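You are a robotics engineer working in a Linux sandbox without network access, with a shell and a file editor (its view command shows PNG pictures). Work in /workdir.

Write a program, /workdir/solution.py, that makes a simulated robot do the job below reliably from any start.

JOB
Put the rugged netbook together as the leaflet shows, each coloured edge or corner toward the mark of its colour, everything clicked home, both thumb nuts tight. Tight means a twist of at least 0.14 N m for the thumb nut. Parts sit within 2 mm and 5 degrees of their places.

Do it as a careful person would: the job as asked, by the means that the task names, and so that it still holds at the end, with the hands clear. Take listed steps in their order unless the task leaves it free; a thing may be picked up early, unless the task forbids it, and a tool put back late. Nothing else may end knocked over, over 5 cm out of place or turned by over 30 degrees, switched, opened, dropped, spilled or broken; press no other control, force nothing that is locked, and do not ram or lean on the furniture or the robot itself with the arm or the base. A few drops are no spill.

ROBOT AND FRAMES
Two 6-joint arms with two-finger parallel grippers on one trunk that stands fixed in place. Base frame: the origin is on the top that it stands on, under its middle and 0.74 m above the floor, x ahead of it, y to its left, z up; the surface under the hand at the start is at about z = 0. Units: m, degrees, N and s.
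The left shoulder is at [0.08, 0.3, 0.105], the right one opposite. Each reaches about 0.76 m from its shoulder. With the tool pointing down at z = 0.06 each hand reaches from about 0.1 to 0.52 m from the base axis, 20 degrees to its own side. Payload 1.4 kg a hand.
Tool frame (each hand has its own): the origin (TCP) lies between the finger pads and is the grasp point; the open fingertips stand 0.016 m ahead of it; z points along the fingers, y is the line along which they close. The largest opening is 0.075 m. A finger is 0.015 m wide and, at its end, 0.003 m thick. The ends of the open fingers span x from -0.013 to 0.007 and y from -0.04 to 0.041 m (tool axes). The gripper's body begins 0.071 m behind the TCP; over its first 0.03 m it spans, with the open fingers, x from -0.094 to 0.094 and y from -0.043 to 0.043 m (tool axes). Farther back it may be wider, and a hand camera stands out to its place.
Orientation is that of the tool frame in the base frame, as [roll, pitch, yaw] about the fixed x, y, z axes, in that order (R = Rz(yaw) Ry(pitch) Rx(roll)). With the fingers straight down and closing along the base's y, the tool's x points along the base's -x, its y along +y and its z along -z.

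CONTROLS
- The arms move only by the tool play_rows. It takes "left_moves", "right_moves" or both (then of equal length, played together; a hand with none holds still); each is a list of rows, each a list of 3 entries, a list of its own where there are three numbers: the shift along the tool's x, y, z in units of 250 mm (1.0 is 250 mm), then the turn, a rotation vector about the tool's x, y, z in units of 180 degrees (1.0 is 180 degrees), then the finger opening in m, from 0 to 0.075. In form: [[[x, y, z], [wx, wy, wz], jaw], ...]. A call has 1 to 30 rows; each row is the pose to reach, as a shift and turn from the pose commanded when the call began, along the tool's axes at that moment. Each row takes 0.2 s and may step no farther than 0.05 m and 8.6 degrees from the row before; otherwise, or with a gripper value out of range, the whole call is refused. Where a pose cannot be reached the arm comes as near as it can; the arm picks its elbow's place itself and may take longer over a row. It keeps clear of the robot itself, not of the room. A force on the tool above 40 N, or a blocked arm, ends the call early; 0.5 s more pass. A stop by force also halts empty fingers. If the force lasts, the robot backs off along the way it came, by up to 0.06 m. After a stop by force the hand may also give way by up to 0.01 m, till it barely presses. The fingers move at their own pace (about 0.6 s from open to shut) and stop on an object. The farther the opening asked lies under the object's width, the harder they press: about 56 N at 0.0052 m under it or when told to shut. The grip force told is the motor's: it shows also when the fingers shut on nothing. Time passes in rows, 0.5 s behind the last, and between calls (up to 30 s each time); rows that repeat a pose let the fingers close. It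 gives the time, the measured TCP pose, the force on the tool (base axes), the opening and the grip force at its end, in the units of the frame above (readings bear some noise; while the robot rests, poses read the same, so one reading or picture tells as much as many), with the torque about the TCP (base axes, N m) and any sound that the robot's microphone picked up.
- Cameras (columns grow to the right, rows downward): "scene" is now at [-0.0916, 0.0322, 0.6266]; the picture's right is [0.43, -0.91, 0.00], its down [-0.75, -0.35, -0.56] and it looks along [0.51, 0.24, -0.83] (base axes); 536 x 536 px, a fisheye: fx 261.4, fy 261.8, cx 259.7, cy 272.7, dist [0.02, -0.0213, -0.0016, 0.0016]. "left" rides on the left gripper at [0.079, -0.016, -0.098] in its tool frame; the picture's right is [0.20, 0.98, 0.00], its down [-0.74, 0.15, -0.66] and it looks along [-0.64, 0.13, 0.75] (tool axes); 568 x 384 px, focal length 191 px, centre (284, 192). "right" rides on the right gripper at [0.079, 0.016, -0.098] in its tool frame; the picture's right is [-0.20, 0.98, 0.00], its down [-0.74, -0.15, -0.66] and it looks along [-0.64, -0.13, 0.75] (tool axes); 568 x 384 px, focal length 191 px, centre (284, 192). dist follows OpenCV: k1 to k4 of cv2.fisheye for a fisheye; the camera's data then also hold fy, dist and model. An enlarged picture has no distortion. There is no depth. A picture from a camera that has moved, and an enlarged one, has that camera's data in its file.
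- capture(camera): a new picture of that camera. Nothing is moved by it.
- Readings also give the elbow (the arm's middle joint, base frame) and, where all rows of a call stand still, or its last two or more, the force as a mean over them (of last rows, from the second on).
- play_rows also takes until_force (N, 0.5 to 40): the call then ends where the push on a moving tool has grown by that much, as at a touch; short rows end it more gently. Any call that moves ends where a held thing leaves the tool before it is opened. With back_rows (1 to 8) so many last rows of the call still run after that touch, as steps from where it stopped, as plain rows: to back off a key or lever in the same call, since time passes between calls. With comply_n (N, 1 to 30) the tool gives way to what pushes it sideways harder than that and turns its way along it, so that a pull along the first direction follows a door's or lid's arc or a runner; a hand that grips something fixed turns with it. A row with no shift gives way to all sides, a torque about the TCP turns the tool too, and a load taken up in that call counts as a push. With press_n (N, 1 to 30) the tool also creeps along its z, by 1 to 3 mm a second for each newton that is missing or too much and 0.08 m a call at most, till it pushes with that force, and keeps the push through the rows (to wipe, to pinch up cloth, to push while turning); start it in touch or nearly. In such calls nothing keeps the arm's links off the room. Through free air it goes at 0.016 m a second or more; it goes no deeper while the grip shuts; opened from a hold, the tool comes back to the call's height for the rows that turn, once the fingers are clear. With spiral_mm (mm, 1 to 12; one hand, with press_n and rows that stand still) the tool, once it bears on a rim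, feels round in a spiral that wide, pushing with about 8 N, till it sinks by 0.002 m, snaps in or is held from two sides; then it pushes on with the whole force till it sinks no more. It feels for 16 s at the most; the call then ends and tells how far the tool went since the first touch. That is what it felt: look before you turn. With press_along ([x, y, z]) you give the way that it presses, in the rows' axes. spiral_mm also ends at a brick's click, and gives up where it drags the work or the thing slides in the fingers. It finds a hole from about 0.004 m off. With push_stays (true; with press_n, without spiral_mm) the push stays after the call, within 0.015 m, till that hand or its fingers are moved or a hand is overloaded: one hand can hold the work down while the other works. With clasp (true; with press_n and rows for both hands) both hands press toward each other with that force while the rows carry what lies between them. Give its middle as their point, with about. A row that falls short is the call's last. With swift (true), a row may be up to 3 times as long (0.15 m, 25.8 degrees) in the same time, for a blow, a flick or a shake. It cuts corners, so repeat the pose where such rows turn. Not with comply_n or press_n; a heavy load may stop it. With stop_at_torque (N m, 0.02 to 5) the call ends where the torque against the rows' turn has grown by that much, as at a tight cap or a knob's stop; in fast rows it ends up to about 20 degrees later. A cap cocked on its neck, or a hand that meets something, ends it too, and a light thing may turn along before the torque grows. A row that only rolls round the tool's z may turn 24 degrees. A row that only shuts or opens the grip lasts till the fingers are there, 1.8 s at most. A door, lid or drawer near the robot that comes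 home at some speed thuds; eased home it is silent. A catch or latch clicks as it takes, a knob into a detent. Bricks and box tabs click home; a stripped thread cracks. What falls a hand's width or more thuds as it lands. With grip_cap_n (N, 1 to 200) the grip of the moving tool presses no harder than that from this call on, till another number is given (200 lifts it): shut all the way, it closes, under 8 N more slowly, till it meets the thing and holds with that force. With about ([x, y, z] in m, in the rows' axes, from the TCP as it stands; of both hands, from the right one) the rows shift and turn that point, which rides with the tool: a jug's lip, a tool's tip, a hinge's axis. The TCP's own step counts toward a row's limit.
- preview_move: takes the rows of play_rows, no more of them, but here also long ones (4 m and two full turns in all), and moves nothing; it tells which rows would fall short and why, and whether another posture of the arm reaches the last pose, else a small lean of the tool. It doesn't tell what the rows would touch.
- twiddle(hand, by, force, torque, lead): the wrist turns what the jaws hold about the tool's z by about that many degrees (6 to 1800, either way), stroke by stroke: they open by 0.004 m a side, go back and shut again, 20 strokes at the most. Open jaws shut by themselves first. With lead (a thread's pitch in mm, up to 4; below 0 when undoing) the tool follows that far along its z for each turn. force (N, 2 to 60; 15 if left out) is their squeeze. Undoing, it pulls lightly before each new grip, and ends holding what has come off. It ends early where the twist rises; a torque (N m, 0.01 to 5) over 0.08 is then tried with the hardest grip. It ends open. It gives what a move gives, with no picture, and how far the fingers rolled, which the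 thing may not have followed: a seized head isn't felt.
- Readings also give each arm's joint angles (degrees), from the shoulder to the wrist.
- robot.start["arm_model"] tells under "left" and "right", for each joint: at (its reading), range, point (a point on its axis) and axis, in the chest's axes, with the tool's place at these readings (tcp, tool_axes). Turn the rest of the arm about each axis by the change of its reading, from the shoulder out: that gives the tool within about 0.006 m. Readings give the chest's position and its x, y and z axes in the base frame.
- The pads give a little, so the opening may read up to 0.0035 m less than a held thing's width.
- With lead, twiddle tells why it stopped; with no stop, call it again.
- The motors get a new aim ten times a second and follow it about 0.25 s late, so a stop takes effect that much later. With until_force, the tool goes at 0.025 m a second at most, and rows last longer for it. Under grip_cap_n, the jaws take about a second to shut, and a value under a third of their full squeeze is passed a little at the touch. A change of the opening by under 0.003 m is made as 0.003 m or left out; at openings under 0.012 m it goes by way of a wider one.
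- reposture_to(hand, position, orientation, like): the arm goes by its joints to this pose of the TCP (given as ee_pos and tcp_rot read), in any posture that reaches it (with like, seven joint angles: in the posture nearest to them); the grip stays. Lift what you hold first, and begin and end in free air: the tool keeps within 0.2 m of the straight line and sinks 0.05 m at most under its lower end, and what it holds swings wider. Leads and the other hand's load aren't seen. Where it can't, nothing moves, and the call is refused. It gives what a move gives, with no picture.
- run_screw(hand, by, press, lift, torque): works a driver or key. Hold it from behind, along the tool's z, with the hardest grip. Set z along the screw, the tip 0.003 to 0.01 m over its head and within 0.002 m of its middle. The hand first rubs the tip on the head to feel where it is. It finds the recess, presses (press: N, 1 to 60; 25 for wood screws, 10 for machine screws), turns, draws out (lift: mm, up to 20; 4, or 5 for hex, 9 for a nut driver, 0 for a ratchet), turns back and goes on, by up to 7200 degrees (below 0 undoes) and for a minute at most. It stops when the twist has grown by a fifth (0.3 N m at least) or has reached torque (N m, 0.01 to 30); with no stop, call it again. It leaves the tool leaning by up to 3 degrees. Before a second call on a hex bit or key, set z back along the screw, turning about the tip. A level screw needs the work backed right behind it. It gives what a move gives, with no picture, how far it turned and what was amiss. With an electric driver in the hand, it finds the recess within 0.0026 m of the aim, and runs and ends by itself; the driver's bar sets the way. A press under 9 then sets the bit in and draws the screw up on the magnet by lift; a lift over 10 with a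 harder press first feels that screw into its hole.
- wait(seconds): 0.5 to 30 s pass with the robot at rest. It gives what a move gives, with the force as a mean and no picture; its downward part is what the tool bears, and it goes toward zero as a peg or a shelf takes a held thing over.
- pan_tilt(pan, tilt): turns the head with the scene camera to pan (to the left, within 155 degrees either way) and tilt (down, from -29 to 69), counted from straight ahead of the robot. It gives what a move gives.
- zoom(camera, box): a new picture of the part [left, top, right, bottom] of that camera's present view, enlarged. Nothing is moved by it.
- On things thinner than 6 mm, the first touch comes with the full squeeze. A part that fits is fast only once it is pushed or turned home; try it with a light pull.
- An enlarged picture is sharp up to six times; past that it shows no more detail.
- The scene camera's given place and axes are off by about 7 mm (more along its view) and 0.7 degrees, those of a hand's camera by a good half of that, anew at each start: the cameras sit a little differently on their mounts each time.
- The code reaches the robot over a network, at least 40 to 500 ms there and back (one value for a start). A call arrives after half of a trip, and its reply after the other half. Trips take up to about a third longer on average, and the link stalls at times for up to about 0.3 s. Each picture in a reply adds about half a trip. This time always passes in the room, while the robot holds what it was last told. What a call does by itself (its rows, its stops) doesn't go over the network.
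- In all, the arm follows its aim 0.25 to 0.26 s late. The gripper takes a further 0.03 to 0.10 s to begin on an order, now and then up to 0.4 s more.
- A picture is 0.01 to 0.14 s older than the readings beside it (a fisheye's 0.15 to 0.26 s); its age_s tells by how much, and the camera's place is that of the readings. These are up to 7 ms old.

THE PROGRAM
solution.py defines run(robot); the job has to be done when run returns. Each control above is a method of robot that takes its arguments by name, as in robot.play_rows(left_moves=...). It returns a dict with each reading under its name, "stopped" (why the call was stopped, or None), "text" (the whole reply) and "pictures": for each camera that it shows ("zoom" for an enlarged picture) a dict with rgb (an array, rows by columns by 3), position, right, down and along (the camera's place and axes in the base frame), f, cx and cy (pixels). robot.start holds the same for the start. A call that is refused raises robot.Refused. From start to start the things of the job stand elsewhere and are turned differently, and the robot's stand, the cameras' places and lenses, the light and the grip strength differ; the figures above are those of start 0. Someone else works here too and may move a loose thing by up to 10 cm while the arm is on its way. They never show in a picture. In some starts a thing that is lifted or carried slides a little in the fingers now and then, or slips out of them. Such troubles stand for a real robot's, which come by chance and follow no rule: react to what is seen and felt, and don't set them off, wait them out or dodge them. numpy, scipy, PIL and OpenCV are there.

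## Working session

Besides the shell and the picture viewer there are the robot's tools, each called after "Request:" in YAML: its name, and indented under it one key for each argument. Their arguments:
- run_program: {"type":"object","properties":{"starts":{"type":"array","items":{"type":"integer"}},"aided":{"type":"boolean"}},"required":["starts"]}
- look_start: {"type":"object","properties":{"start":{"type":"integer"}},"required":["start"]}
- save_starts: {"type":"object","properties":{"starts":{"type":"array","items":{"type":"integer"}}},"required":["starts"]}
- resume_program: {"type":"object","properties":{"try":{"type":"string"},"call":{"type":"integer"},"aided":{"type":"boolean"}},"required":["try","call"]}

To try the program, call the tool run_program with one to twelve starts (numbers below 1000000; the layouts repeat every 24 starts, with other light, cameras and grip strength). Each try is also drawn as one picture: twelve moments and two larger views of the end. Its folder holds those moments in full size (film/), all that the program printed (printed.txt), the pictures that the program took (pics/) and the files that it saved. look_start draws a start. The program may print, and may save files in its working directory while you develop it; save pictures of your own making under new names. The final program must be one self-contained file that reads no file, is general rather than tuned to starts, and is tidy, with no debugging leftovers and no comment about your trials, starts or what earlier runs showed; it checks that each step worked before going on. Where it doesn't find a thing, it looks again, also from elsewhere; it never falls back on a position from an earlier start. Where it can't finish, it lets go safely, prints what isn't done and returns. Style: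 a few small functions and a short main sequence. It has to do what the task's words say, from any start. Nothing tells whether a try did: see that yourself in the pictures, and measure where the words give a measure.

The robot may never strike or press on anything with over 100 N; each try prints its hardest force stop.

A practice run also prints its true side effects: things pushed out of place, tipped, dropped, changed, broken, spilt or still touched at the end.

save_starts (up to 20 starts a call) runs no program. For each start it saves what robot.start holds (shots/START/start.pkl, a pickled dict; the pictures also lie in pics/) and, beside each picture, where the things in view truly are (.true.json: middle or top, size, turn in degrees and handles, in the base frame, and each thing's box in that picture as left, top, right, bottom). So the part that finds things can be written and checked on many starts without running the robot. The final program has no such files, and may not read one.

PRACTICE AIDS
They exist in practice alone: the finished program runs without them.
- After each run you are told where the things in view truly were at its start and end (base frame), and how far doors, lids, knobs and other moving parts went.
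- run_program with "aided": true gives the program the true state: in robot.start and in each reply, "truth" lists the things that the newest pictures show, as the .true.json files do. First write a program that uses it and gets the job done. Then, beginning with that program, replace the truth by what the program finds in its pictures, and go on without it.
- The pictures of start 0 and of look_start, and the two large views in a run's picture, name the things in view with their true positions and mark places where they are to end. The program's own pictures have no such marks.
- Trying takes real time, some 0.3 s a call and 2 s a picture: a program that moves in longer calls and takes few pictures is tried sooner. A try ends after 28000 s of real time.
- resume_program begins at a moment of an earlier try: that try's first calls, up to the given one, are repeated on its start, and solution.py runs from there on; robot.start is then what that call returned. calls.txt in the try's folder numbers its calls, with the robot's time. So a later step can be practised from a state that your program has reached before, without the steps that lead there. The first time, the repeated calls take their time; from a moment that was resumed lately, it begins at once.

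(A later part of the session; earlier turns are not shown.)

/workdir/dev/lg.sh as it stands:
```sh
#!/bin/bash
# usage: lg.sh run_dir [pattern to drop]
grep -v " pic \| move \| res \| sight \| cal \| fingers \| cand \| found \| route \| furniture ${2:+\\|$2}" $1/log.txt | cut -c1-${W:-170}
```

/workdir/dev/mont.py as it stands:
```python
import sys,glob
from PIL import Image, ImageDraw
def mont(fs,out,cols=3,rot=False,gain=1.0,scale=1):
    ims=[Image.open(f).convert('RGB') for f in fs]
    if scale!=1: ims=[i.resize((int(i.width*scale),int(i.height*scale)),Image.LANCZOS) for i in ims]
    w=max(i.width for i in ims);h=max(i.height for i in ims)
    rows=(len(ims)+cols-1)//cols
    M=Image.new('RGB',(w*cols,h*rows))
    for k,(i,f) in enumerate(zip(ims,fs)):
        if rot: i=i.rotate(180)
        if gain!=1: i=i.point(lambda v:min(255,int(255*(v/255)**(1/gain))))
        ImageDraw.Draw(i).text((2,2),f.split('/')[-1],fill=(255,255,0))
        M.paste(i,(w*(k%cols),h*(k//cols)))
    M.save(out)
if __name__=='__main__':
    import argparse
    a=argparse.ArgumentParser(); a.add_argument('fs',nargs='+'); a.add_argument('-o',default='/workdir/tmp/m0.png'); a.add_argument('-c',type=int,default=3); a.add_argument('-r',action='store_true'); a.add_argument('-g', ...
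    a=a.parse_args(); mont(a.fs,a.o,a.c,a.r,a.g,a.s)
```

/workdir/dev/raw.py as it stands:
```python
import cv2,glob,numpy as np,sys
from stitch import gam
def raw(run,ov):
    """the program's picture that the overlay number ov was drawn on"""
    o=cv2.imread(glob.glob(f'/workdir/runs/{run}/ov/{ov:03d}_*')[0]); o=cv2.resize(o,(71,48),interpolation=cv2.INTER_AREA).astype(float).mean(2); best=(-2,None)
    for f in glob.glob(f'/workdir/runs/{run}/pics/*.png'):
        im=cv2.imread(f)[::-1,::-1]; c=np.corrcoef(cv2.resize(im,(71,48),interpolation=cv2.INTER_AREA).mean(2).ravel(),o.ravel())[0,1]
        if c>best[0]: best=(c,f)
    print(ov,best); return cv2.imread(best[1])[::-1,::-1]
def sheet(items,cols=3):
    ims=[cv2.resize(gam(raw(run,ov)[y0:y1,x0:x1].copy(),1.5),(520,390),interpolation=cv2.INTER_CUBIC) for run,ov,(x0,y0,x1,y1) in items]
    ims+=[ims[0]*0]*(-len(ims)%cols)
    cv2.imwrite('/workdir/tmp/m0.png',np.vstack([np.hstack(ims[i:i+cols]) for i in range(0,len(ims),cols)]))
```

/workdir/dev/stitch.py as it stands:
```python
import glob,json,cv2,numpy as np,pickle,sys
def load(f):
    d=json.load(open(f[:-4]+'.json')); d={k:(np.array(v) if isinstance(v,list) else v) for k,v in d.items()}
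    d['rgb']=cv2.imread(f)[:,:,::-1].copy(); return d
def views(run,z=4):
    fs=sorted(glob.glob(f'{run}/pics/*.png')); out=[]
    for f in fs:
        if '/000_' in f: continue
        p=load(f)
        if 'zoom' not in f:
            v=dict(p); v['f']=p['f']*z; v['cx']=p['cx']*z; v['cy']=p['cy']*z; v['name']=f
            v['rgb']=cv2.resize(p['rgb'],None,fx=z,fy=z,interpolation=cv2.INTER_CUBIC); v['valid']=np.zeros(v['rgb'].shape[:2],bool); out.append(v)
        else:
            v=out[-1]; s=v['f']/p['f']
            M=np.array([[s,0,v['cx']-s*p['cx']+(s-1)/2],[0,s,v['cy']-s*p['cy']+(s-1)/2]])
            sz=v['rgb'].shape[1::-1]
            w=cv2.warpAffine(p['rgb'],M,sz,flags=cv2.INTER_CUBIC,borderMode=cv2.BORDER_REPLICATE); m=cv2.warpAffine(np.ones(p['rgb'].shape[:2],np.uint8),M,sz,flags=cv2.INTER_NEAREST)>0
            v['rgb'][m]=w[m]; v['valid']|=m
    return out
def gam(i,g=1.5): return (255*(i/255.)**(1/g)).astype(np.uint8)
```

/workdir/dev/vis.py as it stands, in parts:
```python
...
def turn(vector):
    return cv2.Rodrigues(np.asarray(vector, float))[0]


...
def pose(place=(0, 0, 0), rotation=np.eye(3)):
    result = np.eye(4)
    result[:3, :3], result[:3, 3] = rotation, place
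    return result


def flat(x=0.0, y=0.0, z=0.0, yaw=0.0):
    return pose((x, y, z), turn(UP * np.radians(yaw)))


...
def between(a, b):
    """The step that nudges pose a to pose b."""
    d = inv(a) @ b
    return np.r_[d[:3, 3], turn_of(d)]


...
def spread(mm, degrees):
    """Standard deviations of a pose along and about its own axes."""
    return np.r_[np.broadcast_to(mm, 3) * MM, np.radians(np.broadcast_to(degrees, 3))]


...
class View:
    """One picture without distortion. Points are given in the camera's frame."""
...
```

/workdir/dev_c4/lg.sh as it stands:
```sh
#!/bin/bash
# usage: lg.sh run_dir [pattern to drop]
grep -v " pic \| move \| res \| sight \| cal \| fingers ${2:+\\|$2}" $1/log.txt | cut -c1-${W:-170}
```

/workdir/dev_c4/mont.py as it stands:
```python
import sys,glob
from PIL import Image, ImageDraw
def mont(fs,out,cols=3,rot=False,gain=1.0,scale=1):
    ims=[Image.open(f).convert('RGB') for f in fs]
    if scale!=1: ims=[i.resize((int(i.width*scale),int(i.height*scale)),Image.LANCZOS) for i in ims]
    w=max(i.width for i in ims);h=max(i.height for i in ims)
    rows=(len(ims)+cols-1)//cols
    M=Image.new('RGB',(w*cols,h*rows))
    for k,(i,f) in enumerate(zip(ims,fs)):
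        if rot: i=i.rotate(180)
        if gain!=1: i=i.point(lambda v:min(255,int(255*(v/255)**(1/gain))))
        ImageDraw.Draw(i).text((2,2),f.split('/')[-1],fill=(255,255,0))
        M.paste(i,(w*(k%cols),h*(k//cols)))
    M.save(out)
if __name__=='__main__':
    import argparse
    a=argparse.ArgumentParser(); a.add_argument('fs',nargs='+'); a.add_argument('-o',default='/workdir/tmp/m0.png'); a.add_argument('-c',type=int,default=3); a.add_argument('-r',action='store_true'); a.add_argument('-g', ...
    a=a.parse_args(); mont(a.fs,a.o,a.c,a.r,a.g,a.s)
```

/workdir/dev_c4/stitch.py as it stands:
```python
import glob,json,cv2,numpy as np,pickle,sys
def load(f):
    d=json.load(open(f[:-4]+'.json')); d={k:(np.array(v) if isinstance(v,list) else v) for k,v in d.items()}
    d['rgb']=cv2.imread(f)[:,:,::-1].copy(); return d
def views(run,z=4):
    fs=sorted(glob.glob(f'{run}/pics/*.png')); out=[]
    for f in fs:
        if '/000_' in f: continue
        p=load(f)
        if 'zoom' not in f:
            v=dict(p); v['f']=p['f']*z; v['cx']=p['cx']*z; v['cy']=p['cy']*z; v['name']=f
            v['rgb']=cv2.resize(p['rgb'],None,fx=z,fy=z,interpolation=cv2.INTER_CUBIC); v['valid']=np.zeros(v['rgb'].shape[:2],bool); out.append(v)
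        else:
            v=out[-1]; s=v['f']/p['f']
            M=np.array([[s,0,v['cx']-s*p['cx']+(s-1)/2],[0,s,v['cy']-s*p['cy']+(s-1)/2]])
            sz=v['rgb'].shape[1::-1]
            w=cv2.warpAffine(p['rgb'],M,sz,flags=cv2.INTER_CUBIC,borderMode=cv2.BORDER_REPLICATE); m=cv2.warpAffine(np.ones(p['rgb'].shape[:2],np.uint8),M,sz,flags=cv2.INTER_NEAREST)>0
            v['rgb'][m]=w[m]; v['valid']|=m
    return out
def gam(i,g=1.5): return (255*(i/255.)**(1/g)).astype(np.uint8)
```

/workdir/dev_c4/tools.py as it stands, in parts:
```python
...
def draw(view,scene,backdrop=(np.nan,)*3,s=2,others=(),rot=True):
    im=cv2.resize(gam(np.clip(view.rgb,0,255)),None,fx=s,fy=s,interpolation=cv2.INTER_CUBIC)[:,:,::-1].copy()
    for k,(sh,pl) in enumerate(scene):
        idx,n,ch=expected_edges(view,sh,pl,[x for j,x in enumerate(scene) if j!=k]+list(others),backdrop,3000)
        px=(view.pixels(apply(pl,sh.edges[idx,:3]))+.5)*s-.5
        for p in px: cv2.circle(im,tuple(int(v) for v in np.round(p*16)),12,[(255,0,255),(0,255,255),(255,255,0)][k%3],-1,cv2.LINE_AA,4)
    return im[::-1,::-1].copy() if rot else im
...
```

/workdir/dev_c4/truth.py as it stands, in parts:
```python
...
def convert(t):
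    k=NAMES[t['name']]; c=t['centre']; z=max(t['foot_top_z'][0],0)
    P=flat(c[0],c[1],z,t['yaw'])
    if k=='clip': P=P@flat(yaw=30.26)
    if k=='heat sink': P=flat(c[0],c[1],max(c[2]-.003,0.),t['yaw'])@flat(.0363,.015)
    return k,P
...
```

```bash
cd /workdir/dev; python - <<'E'
from raw import *
ims=[gam(raw('021_start8',k).copy(),1.7) for k in (21,24,25,26)]
cv2.imwrite('/workdir/tmp/m0.png',cv2.resize(np.vstack([np.hstack(ims[:2]),np.hstack(ims[2:])]),None,fx=1.35,fy=1.35,interpolation=cv2.INTER_CUBIC))
E
ls ../runs/021_start8 ../runs/021_start8/film; tail -30 ../runs/021_start8/printed.txt
```

```text
21 (np.float64(0.984727212665082), '/workdir/runs/021_start8/pics/216_left.png')
24 (np.float64(0.9761048087653452), '/workdir/runs/021_start8/pics/238_zoom.png')
25 (np.float64(0.9680907523194833), '/workdir/runs/021_start8/pics/241_zoom.png')
26 (np.float64(0.9831930906604776), '/workdir/runs/021_start8/pics/254_left.png')
../runs/021_start8:
calls.txt
film
film.png
log.txt
ov
pics
printed.txt
solution.py
texts.txt
views.pkl

../runs/021_start8/film:
00_0s.png
01_17s.png
02_43s.png
03_67s.png
04_100s.png
05_154s.png
06_196s.png
07_235s.png
08_304s.png
09_358s.png
10_446s.png
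11_521s.png
heat sink: no way is found to bring the heat sink to its seat
heat sink: no way is found to bring the heat sink to its seat
battery: the battery doesn't lie in its seat
battery: the fingers didn't close on the battery as they should
```

View /workdir/tmp/m0.png

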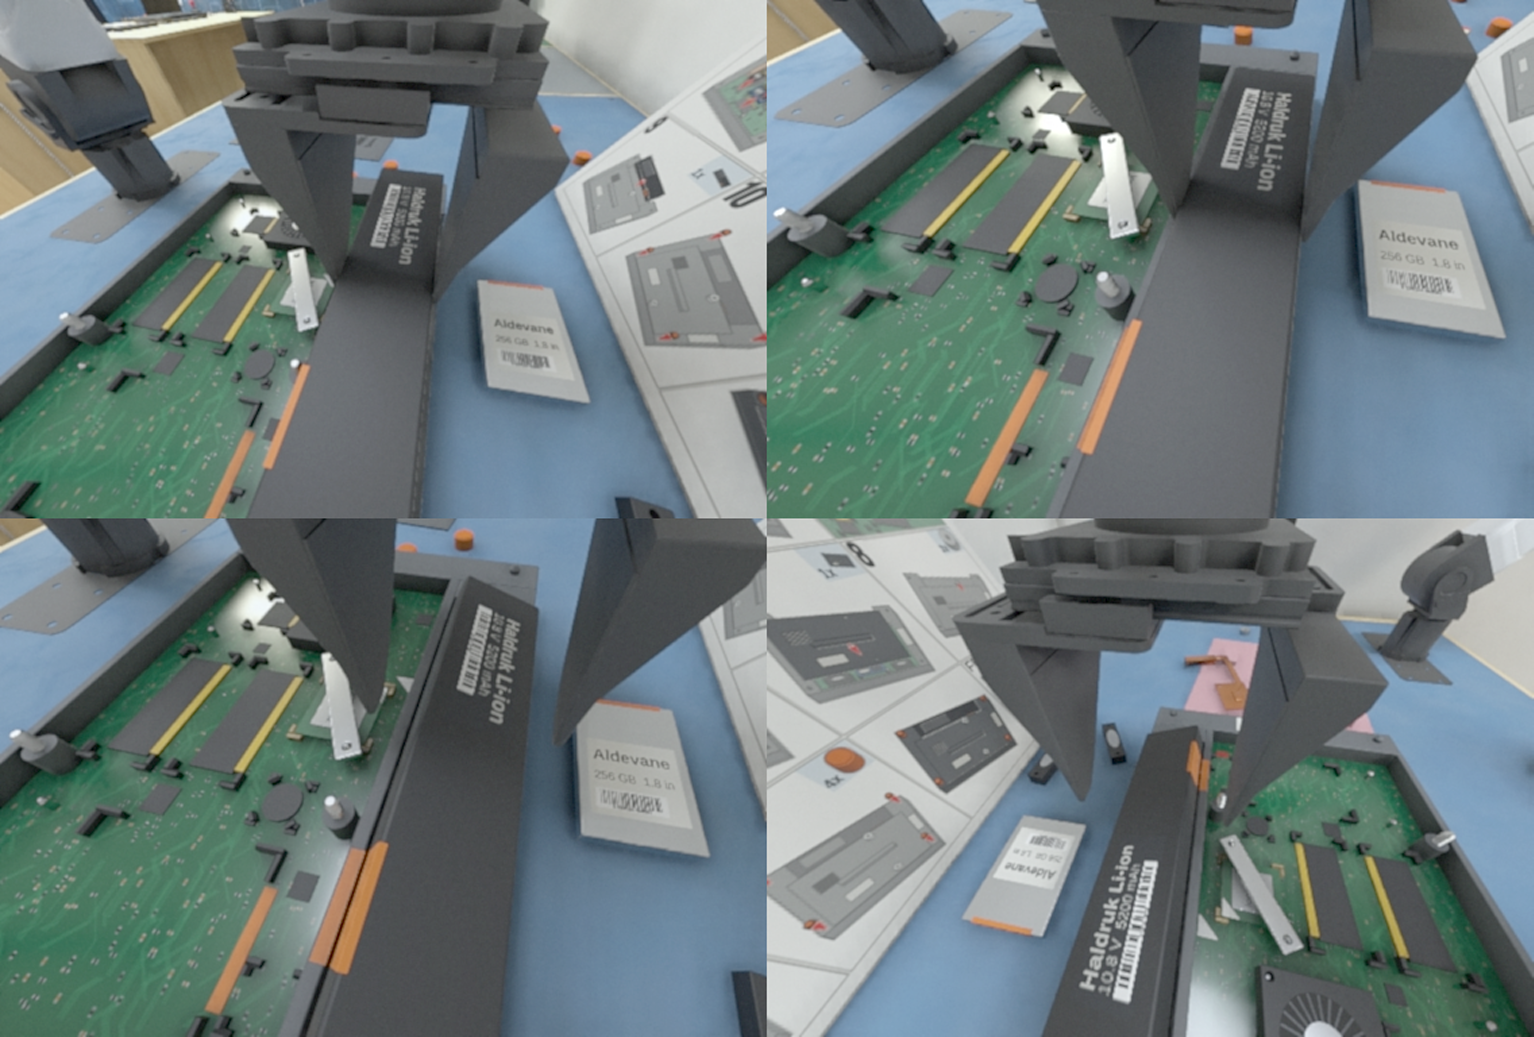

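```bash
cd /workdir; ls runs/021_start18/pics | head -40 | tr '\n' ' '; echo; ls runs/021_start0/ov | tr '\n' ' '; cd dev; python - <<'E'
from raw import *
import glob
fs=sorted(glob.glob('/workdir/runs/021_start8/pics/*left.png')+glob.glob('/workdir/runs/021_start8/pics/*right.png'))[:12]
print(fs)
ims=[gam(cv2.imread(f)[::-1,::-1].copy(),1.8) for f in fs[2:11]]
cv2.imwrite('/workdir/tmp/m0.png',np.vstack([np.hstack(ims[i:i+3]) for i in (0,3,6)]))
E
```

```text
000_left.json 000_left.png 000_right.json 000_right.png 000_scene.json 000_scene.png 001_zoom.json 001_zoom.png 002_zoom.json 002_zoom.png 012_zoom.json 012_zoom.png 016_zoom.json 016_zoom.png 020_zoom.json 020_zoom.png 023_zoom.json 023_zoom.png 027_zoom.json 027_zoom.png 030_zoom.json 030_zoom.png 034_zoom.json 034_zoom.png 038_zoom.json 038_zoom.png 044_left.json 044_left.png 047_left.json 047_left.png 050_left.json 050_left.png 053_left.json 053_left.png 061_right.json 061_right.png 065_right.json 065_right.png 068_right.json 068_right.png 
001_sweep.jpg 002_sweep.jpg 003_sweep.jpg 004_sweep.jpg 005_sweep.jpg 006_locate.jpg 007_held.jpg 008_held.jpg 009_held.jpg 010_inspect.jpg 011_locate.jpg 012_locate.jpg 013_held.jpg 014_held.jpg 015_held.jpg 016_inspect.jpg 017_locate.jpg 018_held.jpg 019_held.jpg 020_held.jpg 021_inspect.jpg 022_sweep.jpg 023_sweep.jpg 024_sweep.jpg 025_sweep.jpg 026_sweep.jpg 027_sweep.jpg 028_sweep.jpg 029_sweep.jpg 030_sweep.jpg 031_sweep.jpg 032_sweep.jpg 033_locate.jpg 034_locate.jpg 035_held.jpg 036_held.jpg 037_held.jpg 038_inspect.jpg 039_locate.jpg 040_held.jpg 041_held.jpg 042_held.jpg 043_inspect.jpg 044_inspect.jpg 045_nofind.jpg 046_nofind.jpg 047_locate.jpg 048_held.jpg 049_held.jpg 050_held.jpg 051_inspect.jpg 052_inspect.jpg 053_inspect.jpg 054_inspect.jpg 055_inspect.jpg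 056_held.jpg ['/workdir/runs/021_start8/pics/000_left.png', '/workdir/runs/021_start8/pics/000_right.png', '/workdir/runs/021_start8/pics/042_left.png', '/workdir/runs/021_start8/pics/045_left.png', '/workdir/runs/021_start8/pics/048_left.png', '/workdir/runs/021_start8/pics/051_left.png', '/workdir/runs/021_start8/pics/059_right.png', '/workdir/runs/021_start8/pics/062_right.png', '/workdir/runs/021_start8/pics/065_right.png', '/workdir/runs/021_start8/pics/069_right.png', '/workdir/runs/021_start8/pics/088_left.png', '/workdir/runs/021_start8/pics/114_left.png']
```

View /workdir/tmp/m0.png

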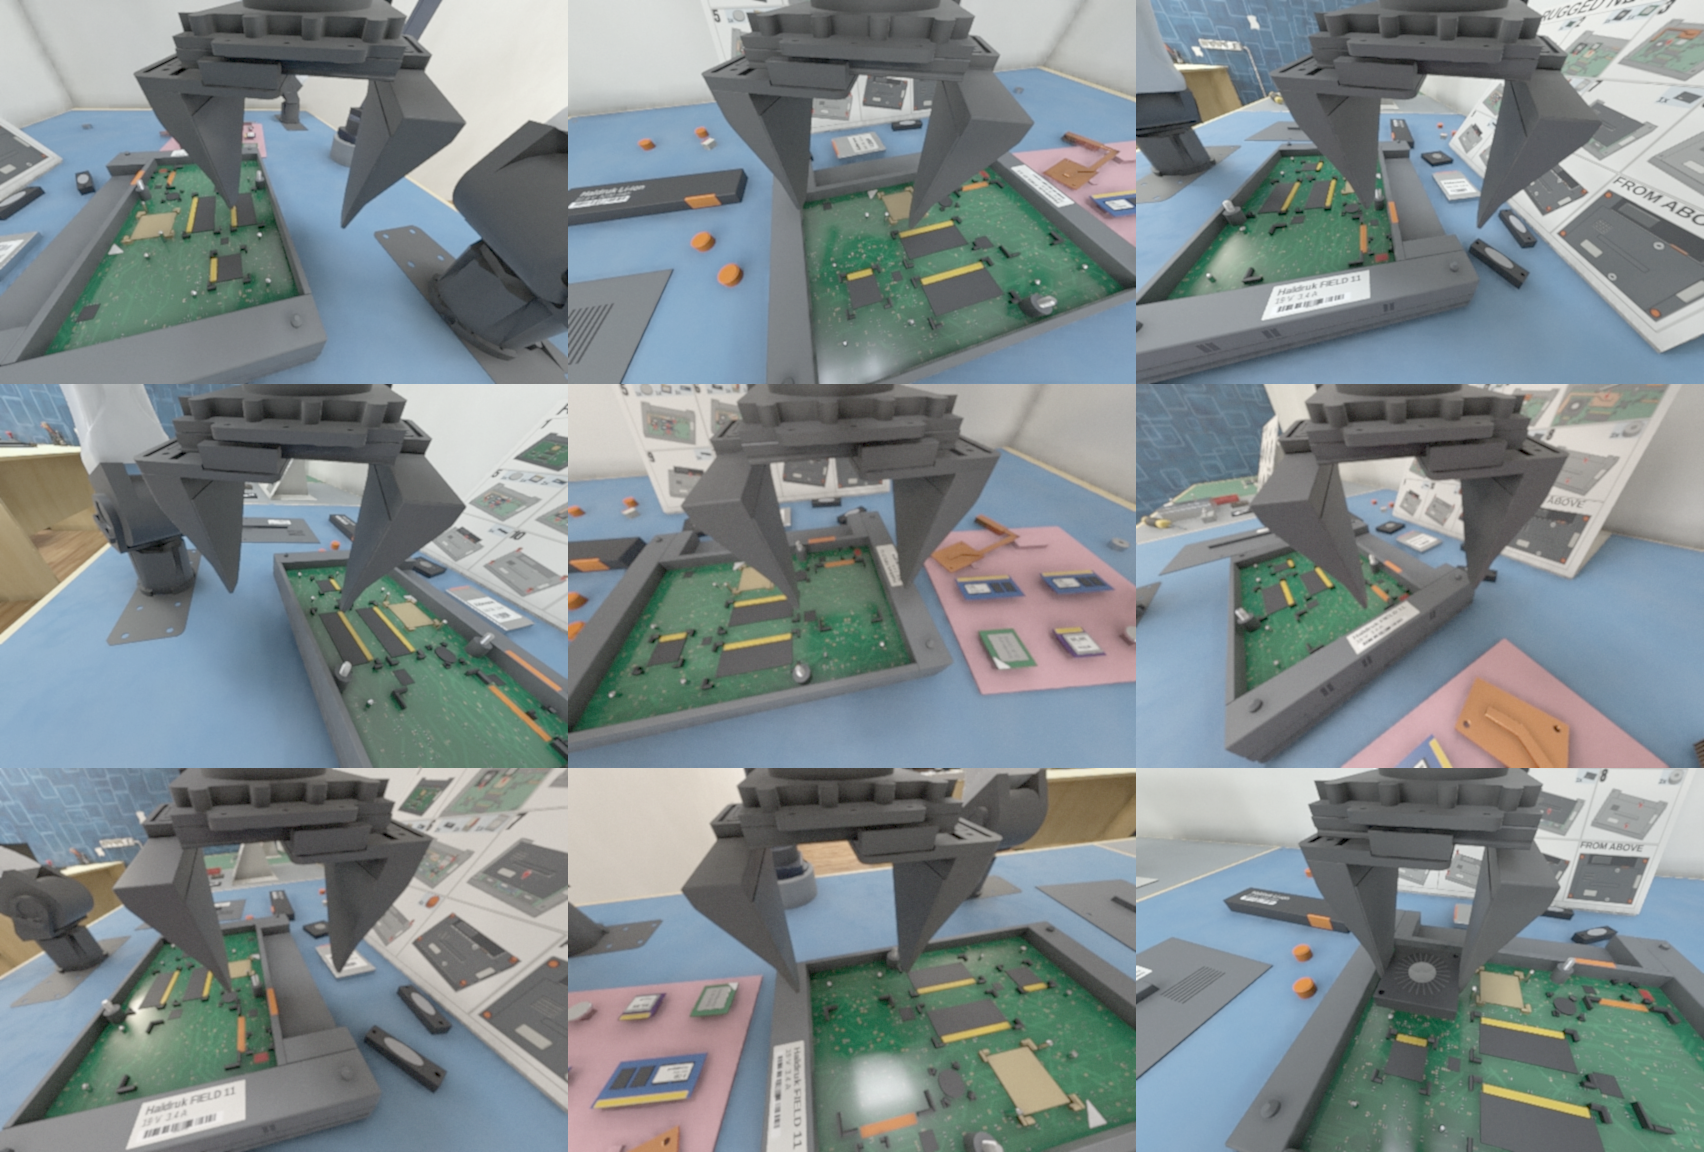

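```bash
cd /workdir/dev; cat tools.py | head -40; cat > t_bat.py <<'E'
from main import *
from tools import draw
import json
from PIL import Image
def pic(path):
    d=json.load(open(path[:-4]+'.json')); d['rgb']=np.array(Image.open(path).convert('RGB')); return d
d=pic('/workdir/runs/021_start8/pics/241_zoom.png'); print({k:v for k,v in d.items() if k!='rgb'})
E
python t_bat.py; grep " N \| head " ../runs/021_start8/log.txt; grep -A12 "t: 45[2-8]" ../runs/021_start8/texts.txt | grep -v "right_\|chest\|elbow" | head -90
```

```text
import sys; sys.path.insert(0,'/workdir/dev')
from vis import *
import pickle, json, glob
from stitch import load, gam
def draw(view,scene,backdrop=(np.nan,)*3,s=2,others=(),rot=True):
    im=cv2.resize(gam(np.clip(view.rgb,0,255)),None,fx=s,fy=s,interpolation=cv2.INTER_CUBIC)[:,:,::-1].copy()
    for k,(sh,pl) in enumerate(scene):
        idx,n,ch=expected_edges(view,sh,pl,[x for j,x in enumerate(scene) if j!=k]+list(others),backdrop,3000)
        px=(view.pixels(apply(pl,sh.edges[idx,:3]))+.5)*s-.5
        for p in px: cv2.circle(im,tuple(int(v) for v in np.round(p*16)),12,[(255,0,255),(0,255,255),(255,255,0)][k%3],-1,cv2.LINE_AA,4)
    return im[::-1,::-1].copy() if rot else im
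def fit_params(build,p0,data,reaches=(2,1,.6,.5),backdrop=(np.nan,)*3,sig=3.,free_pose=None,spacing=1.0137*MM,quiet=False):
    """build(p)->prisms; data: list of [views, place, others, guess]; joint fit of parameters (mm) and, optionally, poses"""
    names=list(p0); p=dict(p0); n=len(names); N=n+(6*len(data) if free_pose is not None else 0)
    for reach in reaches:
        cache={}
        def shape_for(arg):
            if arg not in cache:
                bl=(lambda p:build(p)) if arg is None else (lambda p:build(p,arg))
                sh=Shape(bl(p),spacing); dP=[]
                for k in names:
                    for eps in (1e-4,-1e-4):
                        s2=Shape(bl({**p,k:p[k]+eps}),spacing)
                        if len(s2.edges)==len(sh.edges) and np.abs(s2.edges[:,:3]-sh.edges[:,:3]).max()<1e-5: break
                    else: raise Exception(k)
                    dP.append((s2.edges[:,:3]-sh.edges[:,:3])/eps)
                cache[arg]=sh,np.array(dP)
            return cache[arg]
        J=[];O=[];W=[];S=[]
        for di,(views,place,others,_) in enumerate(data):
            for v in views:
                sh,dP=shape_for(getattr(v,'arg',None))
                idx,nr,ch=expected_edges(v,sh,place,others,backdrop,2500)
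                if len(idx)<2: continue
                pts=sh.edges[idx,:3]; seen=apply(place,pts); span=max(2,int(round(reach*MM*v.f/np.median(seen[:,2]))))
                o,w=edge_candidates(v,v.pixels(seen),nr,ch,span); sl=edge_slopes(v,place,pts,nr)
                j=np.zeros((len(idx),N)); j[:,:n]=np.einsum('kij,ij->ik',dP[:,idx],sl[:,:3])
                if free_pose is not None: j[:,n+6*di:n+6*di+6]=sl
                J.append(j);O.append(o);W.append(w);S.append(np.full(len(idx),span))
        J,O,W,S=map(np.concatenate,(J,O,W,S))
{'position': [0.403, 0.0708, 0.1775], 'right': [-0.9925, -0.1219, -0.0068], 'down': [-0.0983, 0.7647, 0.6368], 'along': [-0.0724, 0.6327, -0.771], 'f': 263.3, 'cx': 227.7, 'cy': 264.6, 'age_s': 0.039}
117/138 N [289.1  149.58  23.5 ] -89.94 [ 0.94  1.21  0.    0.    0.   -0.4 ]
117/138 head [-6.61  2.73  2.3   0.18  0.62  0.13]
t: 453.3
left_ee_pos: [0.3928, 0.147, 0.0566]
left_tcp_rot: [179.8, -1.2, -94.8]
left_ft_force: [0.2, 0.7, 3.0]
left_mean force: [0.54, 0.42, 3.47]
left_torque: [0.01, 0.06, 0.01]
left_width: 0.0476
left_grip_force: 54.9
left_joint angles: [17.4, 19.5, 0.0, 97.6, 62.9, 88.8, 102.6]
--
t: 455.6
left_ee_pos: [0.3946, 0.1467, 0.0568]
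left_tcp_rot: [-179.7, -1.2, -94.8]
left_ft_force: [-1.6, -0.6, -1.4]
left_mean force: [-0.41, 0.17, -0.77]
left_torque: [-0.03, -0.05, 0.0]
left_width: 0.0666
left_grip_force: 0.0
left_joint angles: [17.4, 19.4, 0.0, 97.6, 62.5, 88.8, 102.6]
--
t: 457.8
left_ee_pos: [0.3943, 0.1473, 0.078]
left_tcp_rot: [-179.3, -1.4, -94.7]
left_ft_force: [-0.9, -1.2, -2.6]
left_mean force: [-0.17, -0.21, -3.05]
left_torque: [0.01, -0.06, 0.01]
left_width: 0.0666
left_grip_force: 0.1
left_joint angles: [17.3, 18.0, 0.0, 94.7, 66.3, 88.8, 102.6]
```

```bash
cd /workdir/dev; cat >> t_bat.py <<'E'
N=flat(.2891,.14958,.0235,-89.94); ims=[]
for name in ('241_zoom','254_left'):
    v=View(pic(f'/workdir/runs/021_start8/pics/{name}.png')); v.blind=[]
    best=max((fit([v],NETBOOK,inv(v.told)@N,spread(15,4),reaches=(10,8,6,4,2,1,1),start=inv(v.told)@N@flat(x,y,z)) for x,y,z in product((-.012,0,.012),repeat=3)),key=lambda f:f[1])
    net=best[0]; print(best[1])
    seat=net@SEATS[15].place
    fits=[fit([v],SHAPES['battery'],seat,spread(15,(20,5,5)),reaches=(4,3,2,1,.6),start=seat@pose((0,y,z),turn([np.radians(t),0,0]))) for y,z,t in product((0,.004),(0,.003,.006,.009),(0,-7,-14,-21))]
    fits.sort(key=lambda f:-f[1])
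    for f in fits[:3]: print(f[1],between(seat,f[0])*U)
    ims.append(draw(v,[(SHAPES['battery'],fits[0][0]),(NETBOOK,net)],s=1.5 and 2))
cv2.imwrite('/workdir/tmp/m0.png',cv2.resize(np.hstack(ims),None,fx=.8,fy=.8))
E
python t_bat.py
```

```text
{'position': [0.403, 0.0708, 0.1775], 'right': [-0.9925, -0.1219, -0.0068], 'down': [-0.0983, 0.7647, 0.6368], 'along': [-0.0724, 0.6327, -0.771], 'f': 263.3, 'cx': 227.7, 'cy': 264.6, 'age_s': 0.039}
0.6771428571428572
0.7955974842767296 [  4.75   0.05   3.27 -17.17  -0.75  -0.06]
0.7570093457943925 [  6.07  -3.53  25.75 -33.67  -0.14   0.05]
0.7506702412868632 [ -1.6   -1.09   7.53 -22.09  -0.44   0.02]
0.71
0.8609756097560975 [  2.2   -0.47   4.83 -21.12  -0.29   0.06]
0.8609756097560975 [  2.2   -0.47   4.83 -21.13  -0.29   0.06]
0.8609756097560975 [  2.21  -0.46   4.83 -21.12  -0.29   0.07]
```

View /workdir/tmp/m0.png

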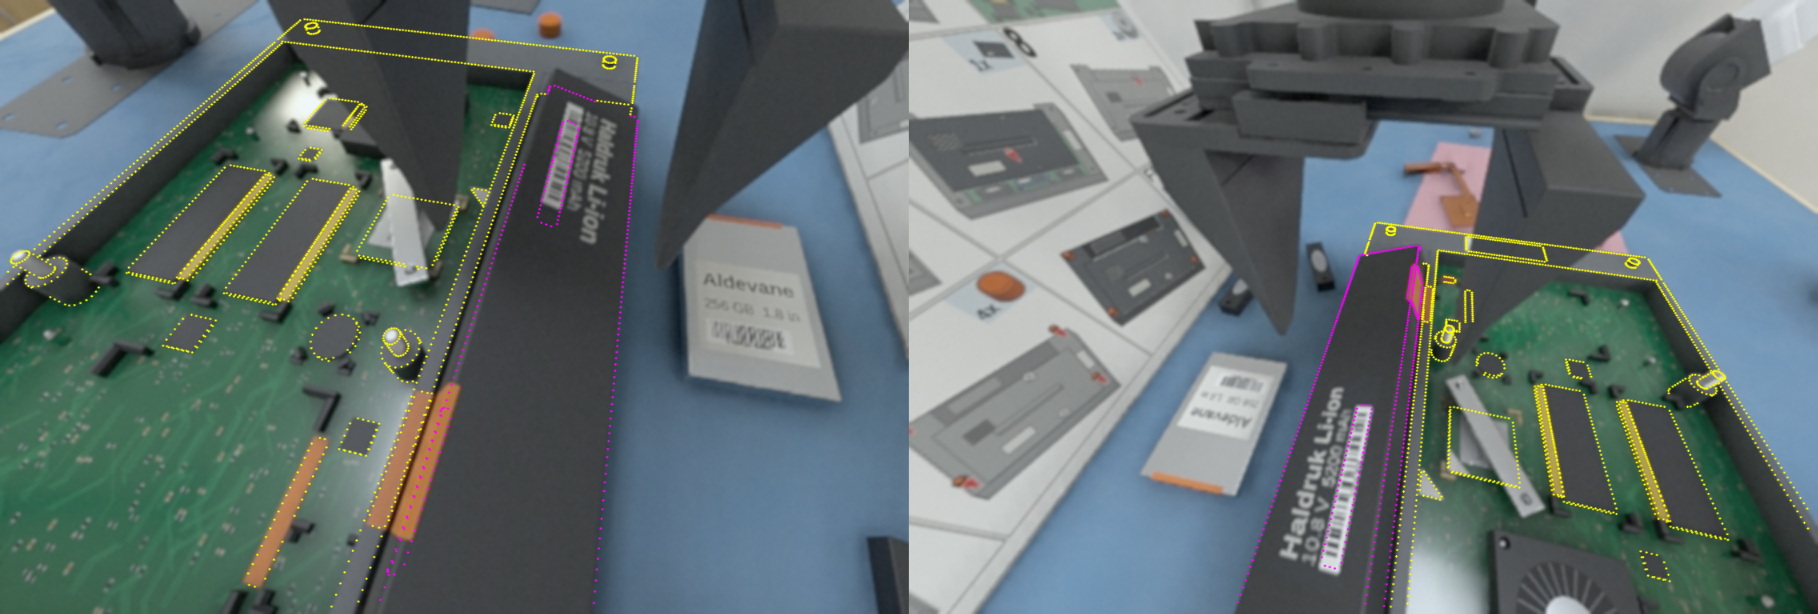

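```bash
cd /workdir; W=130 dev/lg.sh runs/021_start1 " align \| register \| search \| direct \| locate " | awk '/=====/{f=1} f' | head -150
```

```text
178/258 ===== coin cell left 20.00 strain 1.29 3.35 lean 5.00
207/287 gripped [ 1.46  2.25 -1.75  1.4   0.33  0.13] 18.50 20.00 51.80
215/301 regauge 0.63 [ 0.09  0.03  0.61 -0.   -0.82 -0.  ]
221/312 regauge 0.89 [ 0.33  0.16  0.73 -0.01 -0.43  0.  ]
224/316 touch 4.23 depth 1.75
228/323 wiggled 4.19
229/326 pressed 6.00 [-3.25, 1.6, 7.53] False [273.46 168.32  28.82]
230/328 eased 5.31
230/329 regauge 0.84 [-0.05  0.03  0.2  -0.   -0.34  0.  ]
230/330 misfit [ 1.29 -1.12  5.48  0.17 -0.59 -0.1 ]
230/330 SEATED 0 1.71 5.48 1.75
233/335 regauge 0.67 [-0.36 -0.03 -0.18  0.   -1.6   0.  ]
240/347 regauge 0.72 [ 0.44  0.03  0.21 -0.    0.8   0.  ]
243/352 touch 4.58 depth 1.75
247/359 wiggled 2.84
248/361 pressed 6.00 [-2.07, 0.72, 6.33] False [271.29 168.28  26.92]
250/363 eased 3.36
250/365 regauge 0.93 [-0.03  0.01 -0.13 -0.01  0.74  0.  ]
250/365 misfit [-0.79 -1.24  3.59  0.44  3.27 -0.  ]
250/365 SEATED 1 1.47 3.59 1.75
252/371 regauge 0.48 [-0.45 -0.02 -0.45  0.   -0.25  0.  ]
255/376 regauge 0.86 [ 0.49  0.03  0.47 -0.   -0.1   0.  ]
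259/382 touch 4.62 depth 1.75
263/389 wiggled 4.72
264/391 pressed 6.00 [-2.48, 0.6, 7.17] False [272.45 169.66  29.01]
266/393 eased 5.62
266/395 regauge 0.88 [-0.03 -0.01 -0.03 -0.    0.24  0.  ]
266/395 misfit [ 0.09 -0.65  5.72 -0.21  1.31 -0.26]
266/395 SEATED 2 0.66 5.72 1.75
270/401 inspect coin cell 0.95 [-2.07  0.36 -2.52 -0.21  0.72  0.  ]
270/401 misfit [ 0.29 -2.03  5.25 -1.92  1.27 89.74]
270/401 CHECK coin cell 2.05 5.25 False
270/402 push left [ -3.9  -11.62  13.84 -15.91   5.08   4.37] 2.37 29.15
279/410 pressed 10.00 [-1.43, 0.43, 10.63] False [272.55 169.47  28.45]
280.9 REPLY {'heard': 'snap'}
281/413 pressed 15.00 [-1.34, 0.65, 16.51] True [272.2  169.7   27.59]
282/414 PUSHED 0.56 [ 0.57 -1.02 -0.16 -0.51  0.29  0.1 ] True
286/419 inspect coin cell 0.93 [-0.88 -0.31 -1.71  0.12 -0.26 -0.  ]
286/419 misfit [ 0.6  -2.97  3.57 -1.62  1.16 89.74]
286/419 CHECK coin cell 3.03 3.57 True
286/420 ===== wireless card left 30.00 strain 1.69 5.06 lean 10.00
303/437 gripped [ 0.62  0.71 -0.8   0.23 -0.01  0.17] 29.10 30.00 52.00
313/458 regauge 0.78 [ 0.07 -1.18  0.73  1.2   0.02 -0.01]
318/468 regauge 0.91 [-0.06  0.   -0.35 -0.83 -0.01 -0.03]
321/473 touch 6.53 depth 2.70
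325/481 wiggled 2.58
326/484 pressed 6.00 [-1.73, -0.07, 8.37] False [203.64 282.12  25.13]
328/487 eased 3.00
328/488 regauge 0.90 [ 0.    0.03  0.    0.19 -0.02  0.  ]
328/488 misfit [ 0.17 -1.62  3.18 -2.89  0.02 -0.55]
328/488 SEATED 0 1.70 3.55 2.70
330/495 regauge 0.81 [ 0.08 -0.14  0.53  0.61  0.01  0.01]
333/503 regauge 0.91 [-0.07  0.11 -0.46 -0.78 -0.02 -0.03]
338/512 touch 2.26 depth 2.70
339/515 pressed 6.00 [-1.67, 0.5, 9.12] False [204.43 282.06  25.03]
341/518 eased 2.98
341/519 regauge 0.90 [ 0.02  0.01 -0.03  0.02 -0.   -0.01]
341/519 misfit [-0.12 -1.06  3.15 -2.3  -0.05  0.03]
341/519 SEATED 1 1.07 3.45 2.70
343/524 pressed 10.00 [-1.12, 0.22, 10.03] False [204.89 281.76  25.05]
345/527 pressed 15.00 [-1.21, -0.05, 16.4] False [205.17 281.9   24.68]
346/530 pressed 20.00 [-1.44, 0.48, 21.19] False [205.29 281.72  24.18]
348/533 pressed 26.00 [-1.01, 0.86, 27.51] False [205.48 281.76  23.71]
349/536 pressed 32.00 [-1.46, 0.37, 31.92] False [205.3  281.83  22.6 ]
354/545 inspect wireless card 0.92 [ 0.45  0.62 -0.2   2.32 -0.44 -0.01]
354/545 misfit [ 0.25 -0.44  2.85 -0.51 -0.35 -0.02]
354/545 CHECK wireless card 0.51 2.93 False
354/546 push left [  5.79 -14.95  11.39 -10.03   0.24  24.34] 3.10 28.80
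363/555 inspect wireless card 0.91 [ 0.89 -0.29  0.77  0.38  0.07  0.2 ]
369.9 REPLY {'heard': 'snap'}
372/562 pressed 10.00 [-2.08, -0.07, 13.15] False [205.66 282.37  29.32]
373/564 pressed 15.00 [-1.18, -0.54, 16.32] False [205.72 282.77  29.15]
375/567 pressed 20.00 [-0.83, -0.84, 21.33] False [205.3  282.89  28.35]
376/569 pressed 26.00 [-0.59, -1.59, 26.1] False [204.29 283.07  26.83]
378/570 pressed 32.00 [-1.53, -0.18, 31.92] False [203.04 283.13  25.45]
380/572 pressed 38.00 [-2.73, -0.69, 39.21] False [202.88 283.26  25.1 ]
381/574 PUSHED 0.87 [ 1.02 -0.17  1.14  1.27  1.98 -0.15] False
385/579 inspect wireless card 0.83 [ 0.06 -0.33 -1.1  -0.16 -0.77 -0.29]
385/579 misfit [ 1.19 -1.06  2.52 -0.29 -1.05 -0.11]
385/579 CHECK wireless card 1.61 2.67 False
385/579 push left [ 0.09 -1.54  5.97 -7.17  0.13  0.03] 2.80 28.80
395/589 pressed 38.00 [0.72, -1.02, 32.84] False [202.91 284.1   25.43]
396/591 PUSHED 0.89 [ 1.52  0.12  0.96  0.54  0.5  -0.05] False
400/596 inspect wireless card 0.84 [-0.06  0.01 -0.16  0.22  0.2   0.02]
400/597 misfit [ 1.14 -1.05  2.36 -0.07 -0.85 -0.09]
400/597 CHECK wireless card 1.56 2.47 False
400/597 MISHAP the wireless card doesn't lie in its seat
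413/615 netbook [ 0.24 -0.21  0.    0.    0.    0.  ]
413/615 ===== wireless card left 30.00 strain 6.02 4.60 lean 20.00
429/626 inspect wireless card 0.89 [-0.37  0.28  1.6   0.94 -0.   -0.04]
438/635 gripped [-0.53 -0.19 -1.3   0.07  0.29 -0.15] 28.60 30.00 51.70
440.1 REPLY {'heard': 'pop'}
443/644 regauge 0.78 [ 0.18 -0.16 -2.23  0.02  0.01 -0.01]
446/650 regauge 0.90 [-0.09  0.34 -0.88 -1.42  0.   -0.04]
456/664 touch 1.35 depth 2.70
457/666 pressed 6.00 [-0.16, -0.61, 5.8] False [200.76 282.26  27.68]
458/668 eased 1.64
458/670 regauge 0.86 [-0.01 -0.03 -0.01 -1.02  0.01 -0.03]
458/670 misfit [ 0.38 -0.47  1.78 -2.54 -0.23 -0.34]
458/670 SEATED 0 0.65 2.11 2.70
460.9 REPLY {'heard': 'snap'}
461/674 pressed 10.00 [-1.88, -0.16, 8.84] True [201.31 281.58  26.42]
466/681 inspect wireless card 0.96 [ 0.23 -0.28  0.55  1.95  0.03  0.25]
466/682 misfit [ 0.27 -0.21  1.01 -0.59 -0.07 -0.19]
466/682 CHECK wireless card 0.37 1.08 True
466/683 ===== memory left 67.80 strain 1.13 2.58 lean 0.00
489/704 gripped [ 0.88  0.68 -1.49  0.3   0.17  0.02] 66.40 67.80 52.20
496/718 regauge 0.96 [-0.17  0.23 -0.13  0.99 -0.04  0.03]
508/735 regauge 0.84 [-0.    0.28 -0.14 -0.71 -0.16  0.13]
514/742 touch 1.79 depth 2.70
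516/745 pressed 6.00 [-2.84, 1.13, 8.42] False [231.34 206.81  24.75]
517/748 eased 2.59
517/749 regauge 0.84 [ 0.03 -0.05  0.08  0.23 -0.02  0.01]
517/750 misfit [ 0.07 -0.09  2.54 -1.56  0.08  0.09]
517/750 SEATED 0 0.14 3.00 2.70
520/753 pressed 10.00 [-1.72, 0.23, 10.07] False [231.54 206.31  24.69]
521/756 pressed 15.00 [-1.43, 0.19, 15.12] False [231.54 206.64  24.31]
523/758 pressed 20.00 [-1.54, 0.58, 20.71] False [231.61 206.73  23.63]
524/761 pressed 26.00 [-1.63, 1.03, 25.57] False [230.91 207.09  21.82]
526/763 pressed 32.00 [-3.75, 1.65, 30.57] False [229.22 207.66  20.3 ]
531/771 inspect memory 0.91 [ 0.43 -0.26  0.09  2.71 -0.1  -0.13]
531/772 misfit [ 0.19 -0.4   2.34  1.01 -0.02 -0.26]
531/772 CHECK memory 0.52 2.64 False
531/772 push left [-2.27 -6.26  7.83 -8.84  2.56  2.47] 2.33 26.90
541/780 pressed 10.00 [-1.61, 0.83, 12.17] False [233.14 206.01  30.34]
543/781 pressed 15.00 [-0.85, 0.38, 14.95] False [233.08 206.56  29.89]
544.2 REPLY {'heard': 'snap'}
544/783 pressed 20.00 [-0.39, 0.9, 20.55] True [232.7  206.37  28.28]
546/785 PUSHED 4.00 [ 2.06 -0.53  3.15 -0.07  0.16  0.11] True
549/790 inspect memory 0.93 [-0.19  0.41 -1.52  0.03  0.03  0.01]
549/790 misfit [ 0.    0.03  0.83  1.04  0.01 -0.25]
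549/790 CHECK memory 0.10 1.14 True
549/790 ===== memory right 29.90 strain 3.01 5.55 lean 20.00
577/815 gripped [-2.33  1.03 -1.52  0.34  0.54 -0.26] 28.80 29.90 51.80
585/827 regauge 0.89 [ 0.25 -0.28  0.62  0.06 -0.06  0.04]
593/843 regauge 0.95 [ 0.15 -0.06  0.04  0.04  0.13 -0.02]
596/847 touch 2.82 depth 2.70
600/853 wiggled 2.81
602/857 pressed 6.00 [0.38, 1.8, 9.19] False [184.45 208.09  24.57]
603/858 eased 3.30
603/860 regauge 0.96 [-0.08  0.   -0.06  0.04  0.02 -0.01]
603/861 misfit [-0.37 -0.16  3.52 -0.11  0.49 -0.23]
603/861 SEATED 0 0.47 3.67 2.70
606/866 pressed 10.00 [-1.12, -2.92, 9.29] False [185.96 207.33  23.94]
607/869 pressed 15.00 [-0.82, -0.32, 16.08] False [185.98 206.75  22.82]
609/872 pressed 20.00 [-0.83, -0.44, 21.38] False [184.85 204.61  19.89]
610/875 pressed 26.00 [-0.12, 1.17, 27.55] False [184.19 202.49  14.13]
611.8 REPLY {'stopped': 'stopped in row 3 (right hand): the arm was blocked (hand on something outside); the commanded pose is now
613/879 MISHAP the right arm was stopped: stopped in row 3 (right hand): the arm was blocked (hand on something outside); the comm
644/927 netbook [-0.03  0.48  0.    0.    0.   -0.25]
```

```bash
cd /workdir; grep " pic " runs/021_start1/log.txt | awk '{print $1,$3,$4}' | tr '\n' ';'; python dev/mont.py $(ls runs/021_start1/ov/*.jpg | sed -n '1,16p') -s 0.75
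```

```text
178/257 1 sweep;192/271 2 locate;195/274 3 locate;215/301 4 held;221/312 5 held;230/330 6 held;233/335 7 held;240/348 8 held;250/365 9 held;252/371 10 held;255/376 11 held;266/395 12 held;270/401 13 inspect;286/419 14 inspect;292/427 15 locate;295/430 16 locate;313/458 17 held;318/468 18 held;328/488 19 held;330/495 20 held;333/503 21 held;341/519 22 held;354/545 23 inspect;363/555 24 inspect;385/579 25 inspect;400/597 26 inspect;429/627 27 inspect;443/644 28 held;446/650 29 held;458/670 30 held;466/682 31 inspect;475/691 32 locate;478/695 33 locate;496/719 34 held;508/735 35 held;517/750 36 held;531/772 37 inspect;549/790 38 inspect;569/807 39 locate;585/828 40 held;593/843 41 held;603/861 42 held;660/939 43 locate;662/942 44 locate;
```

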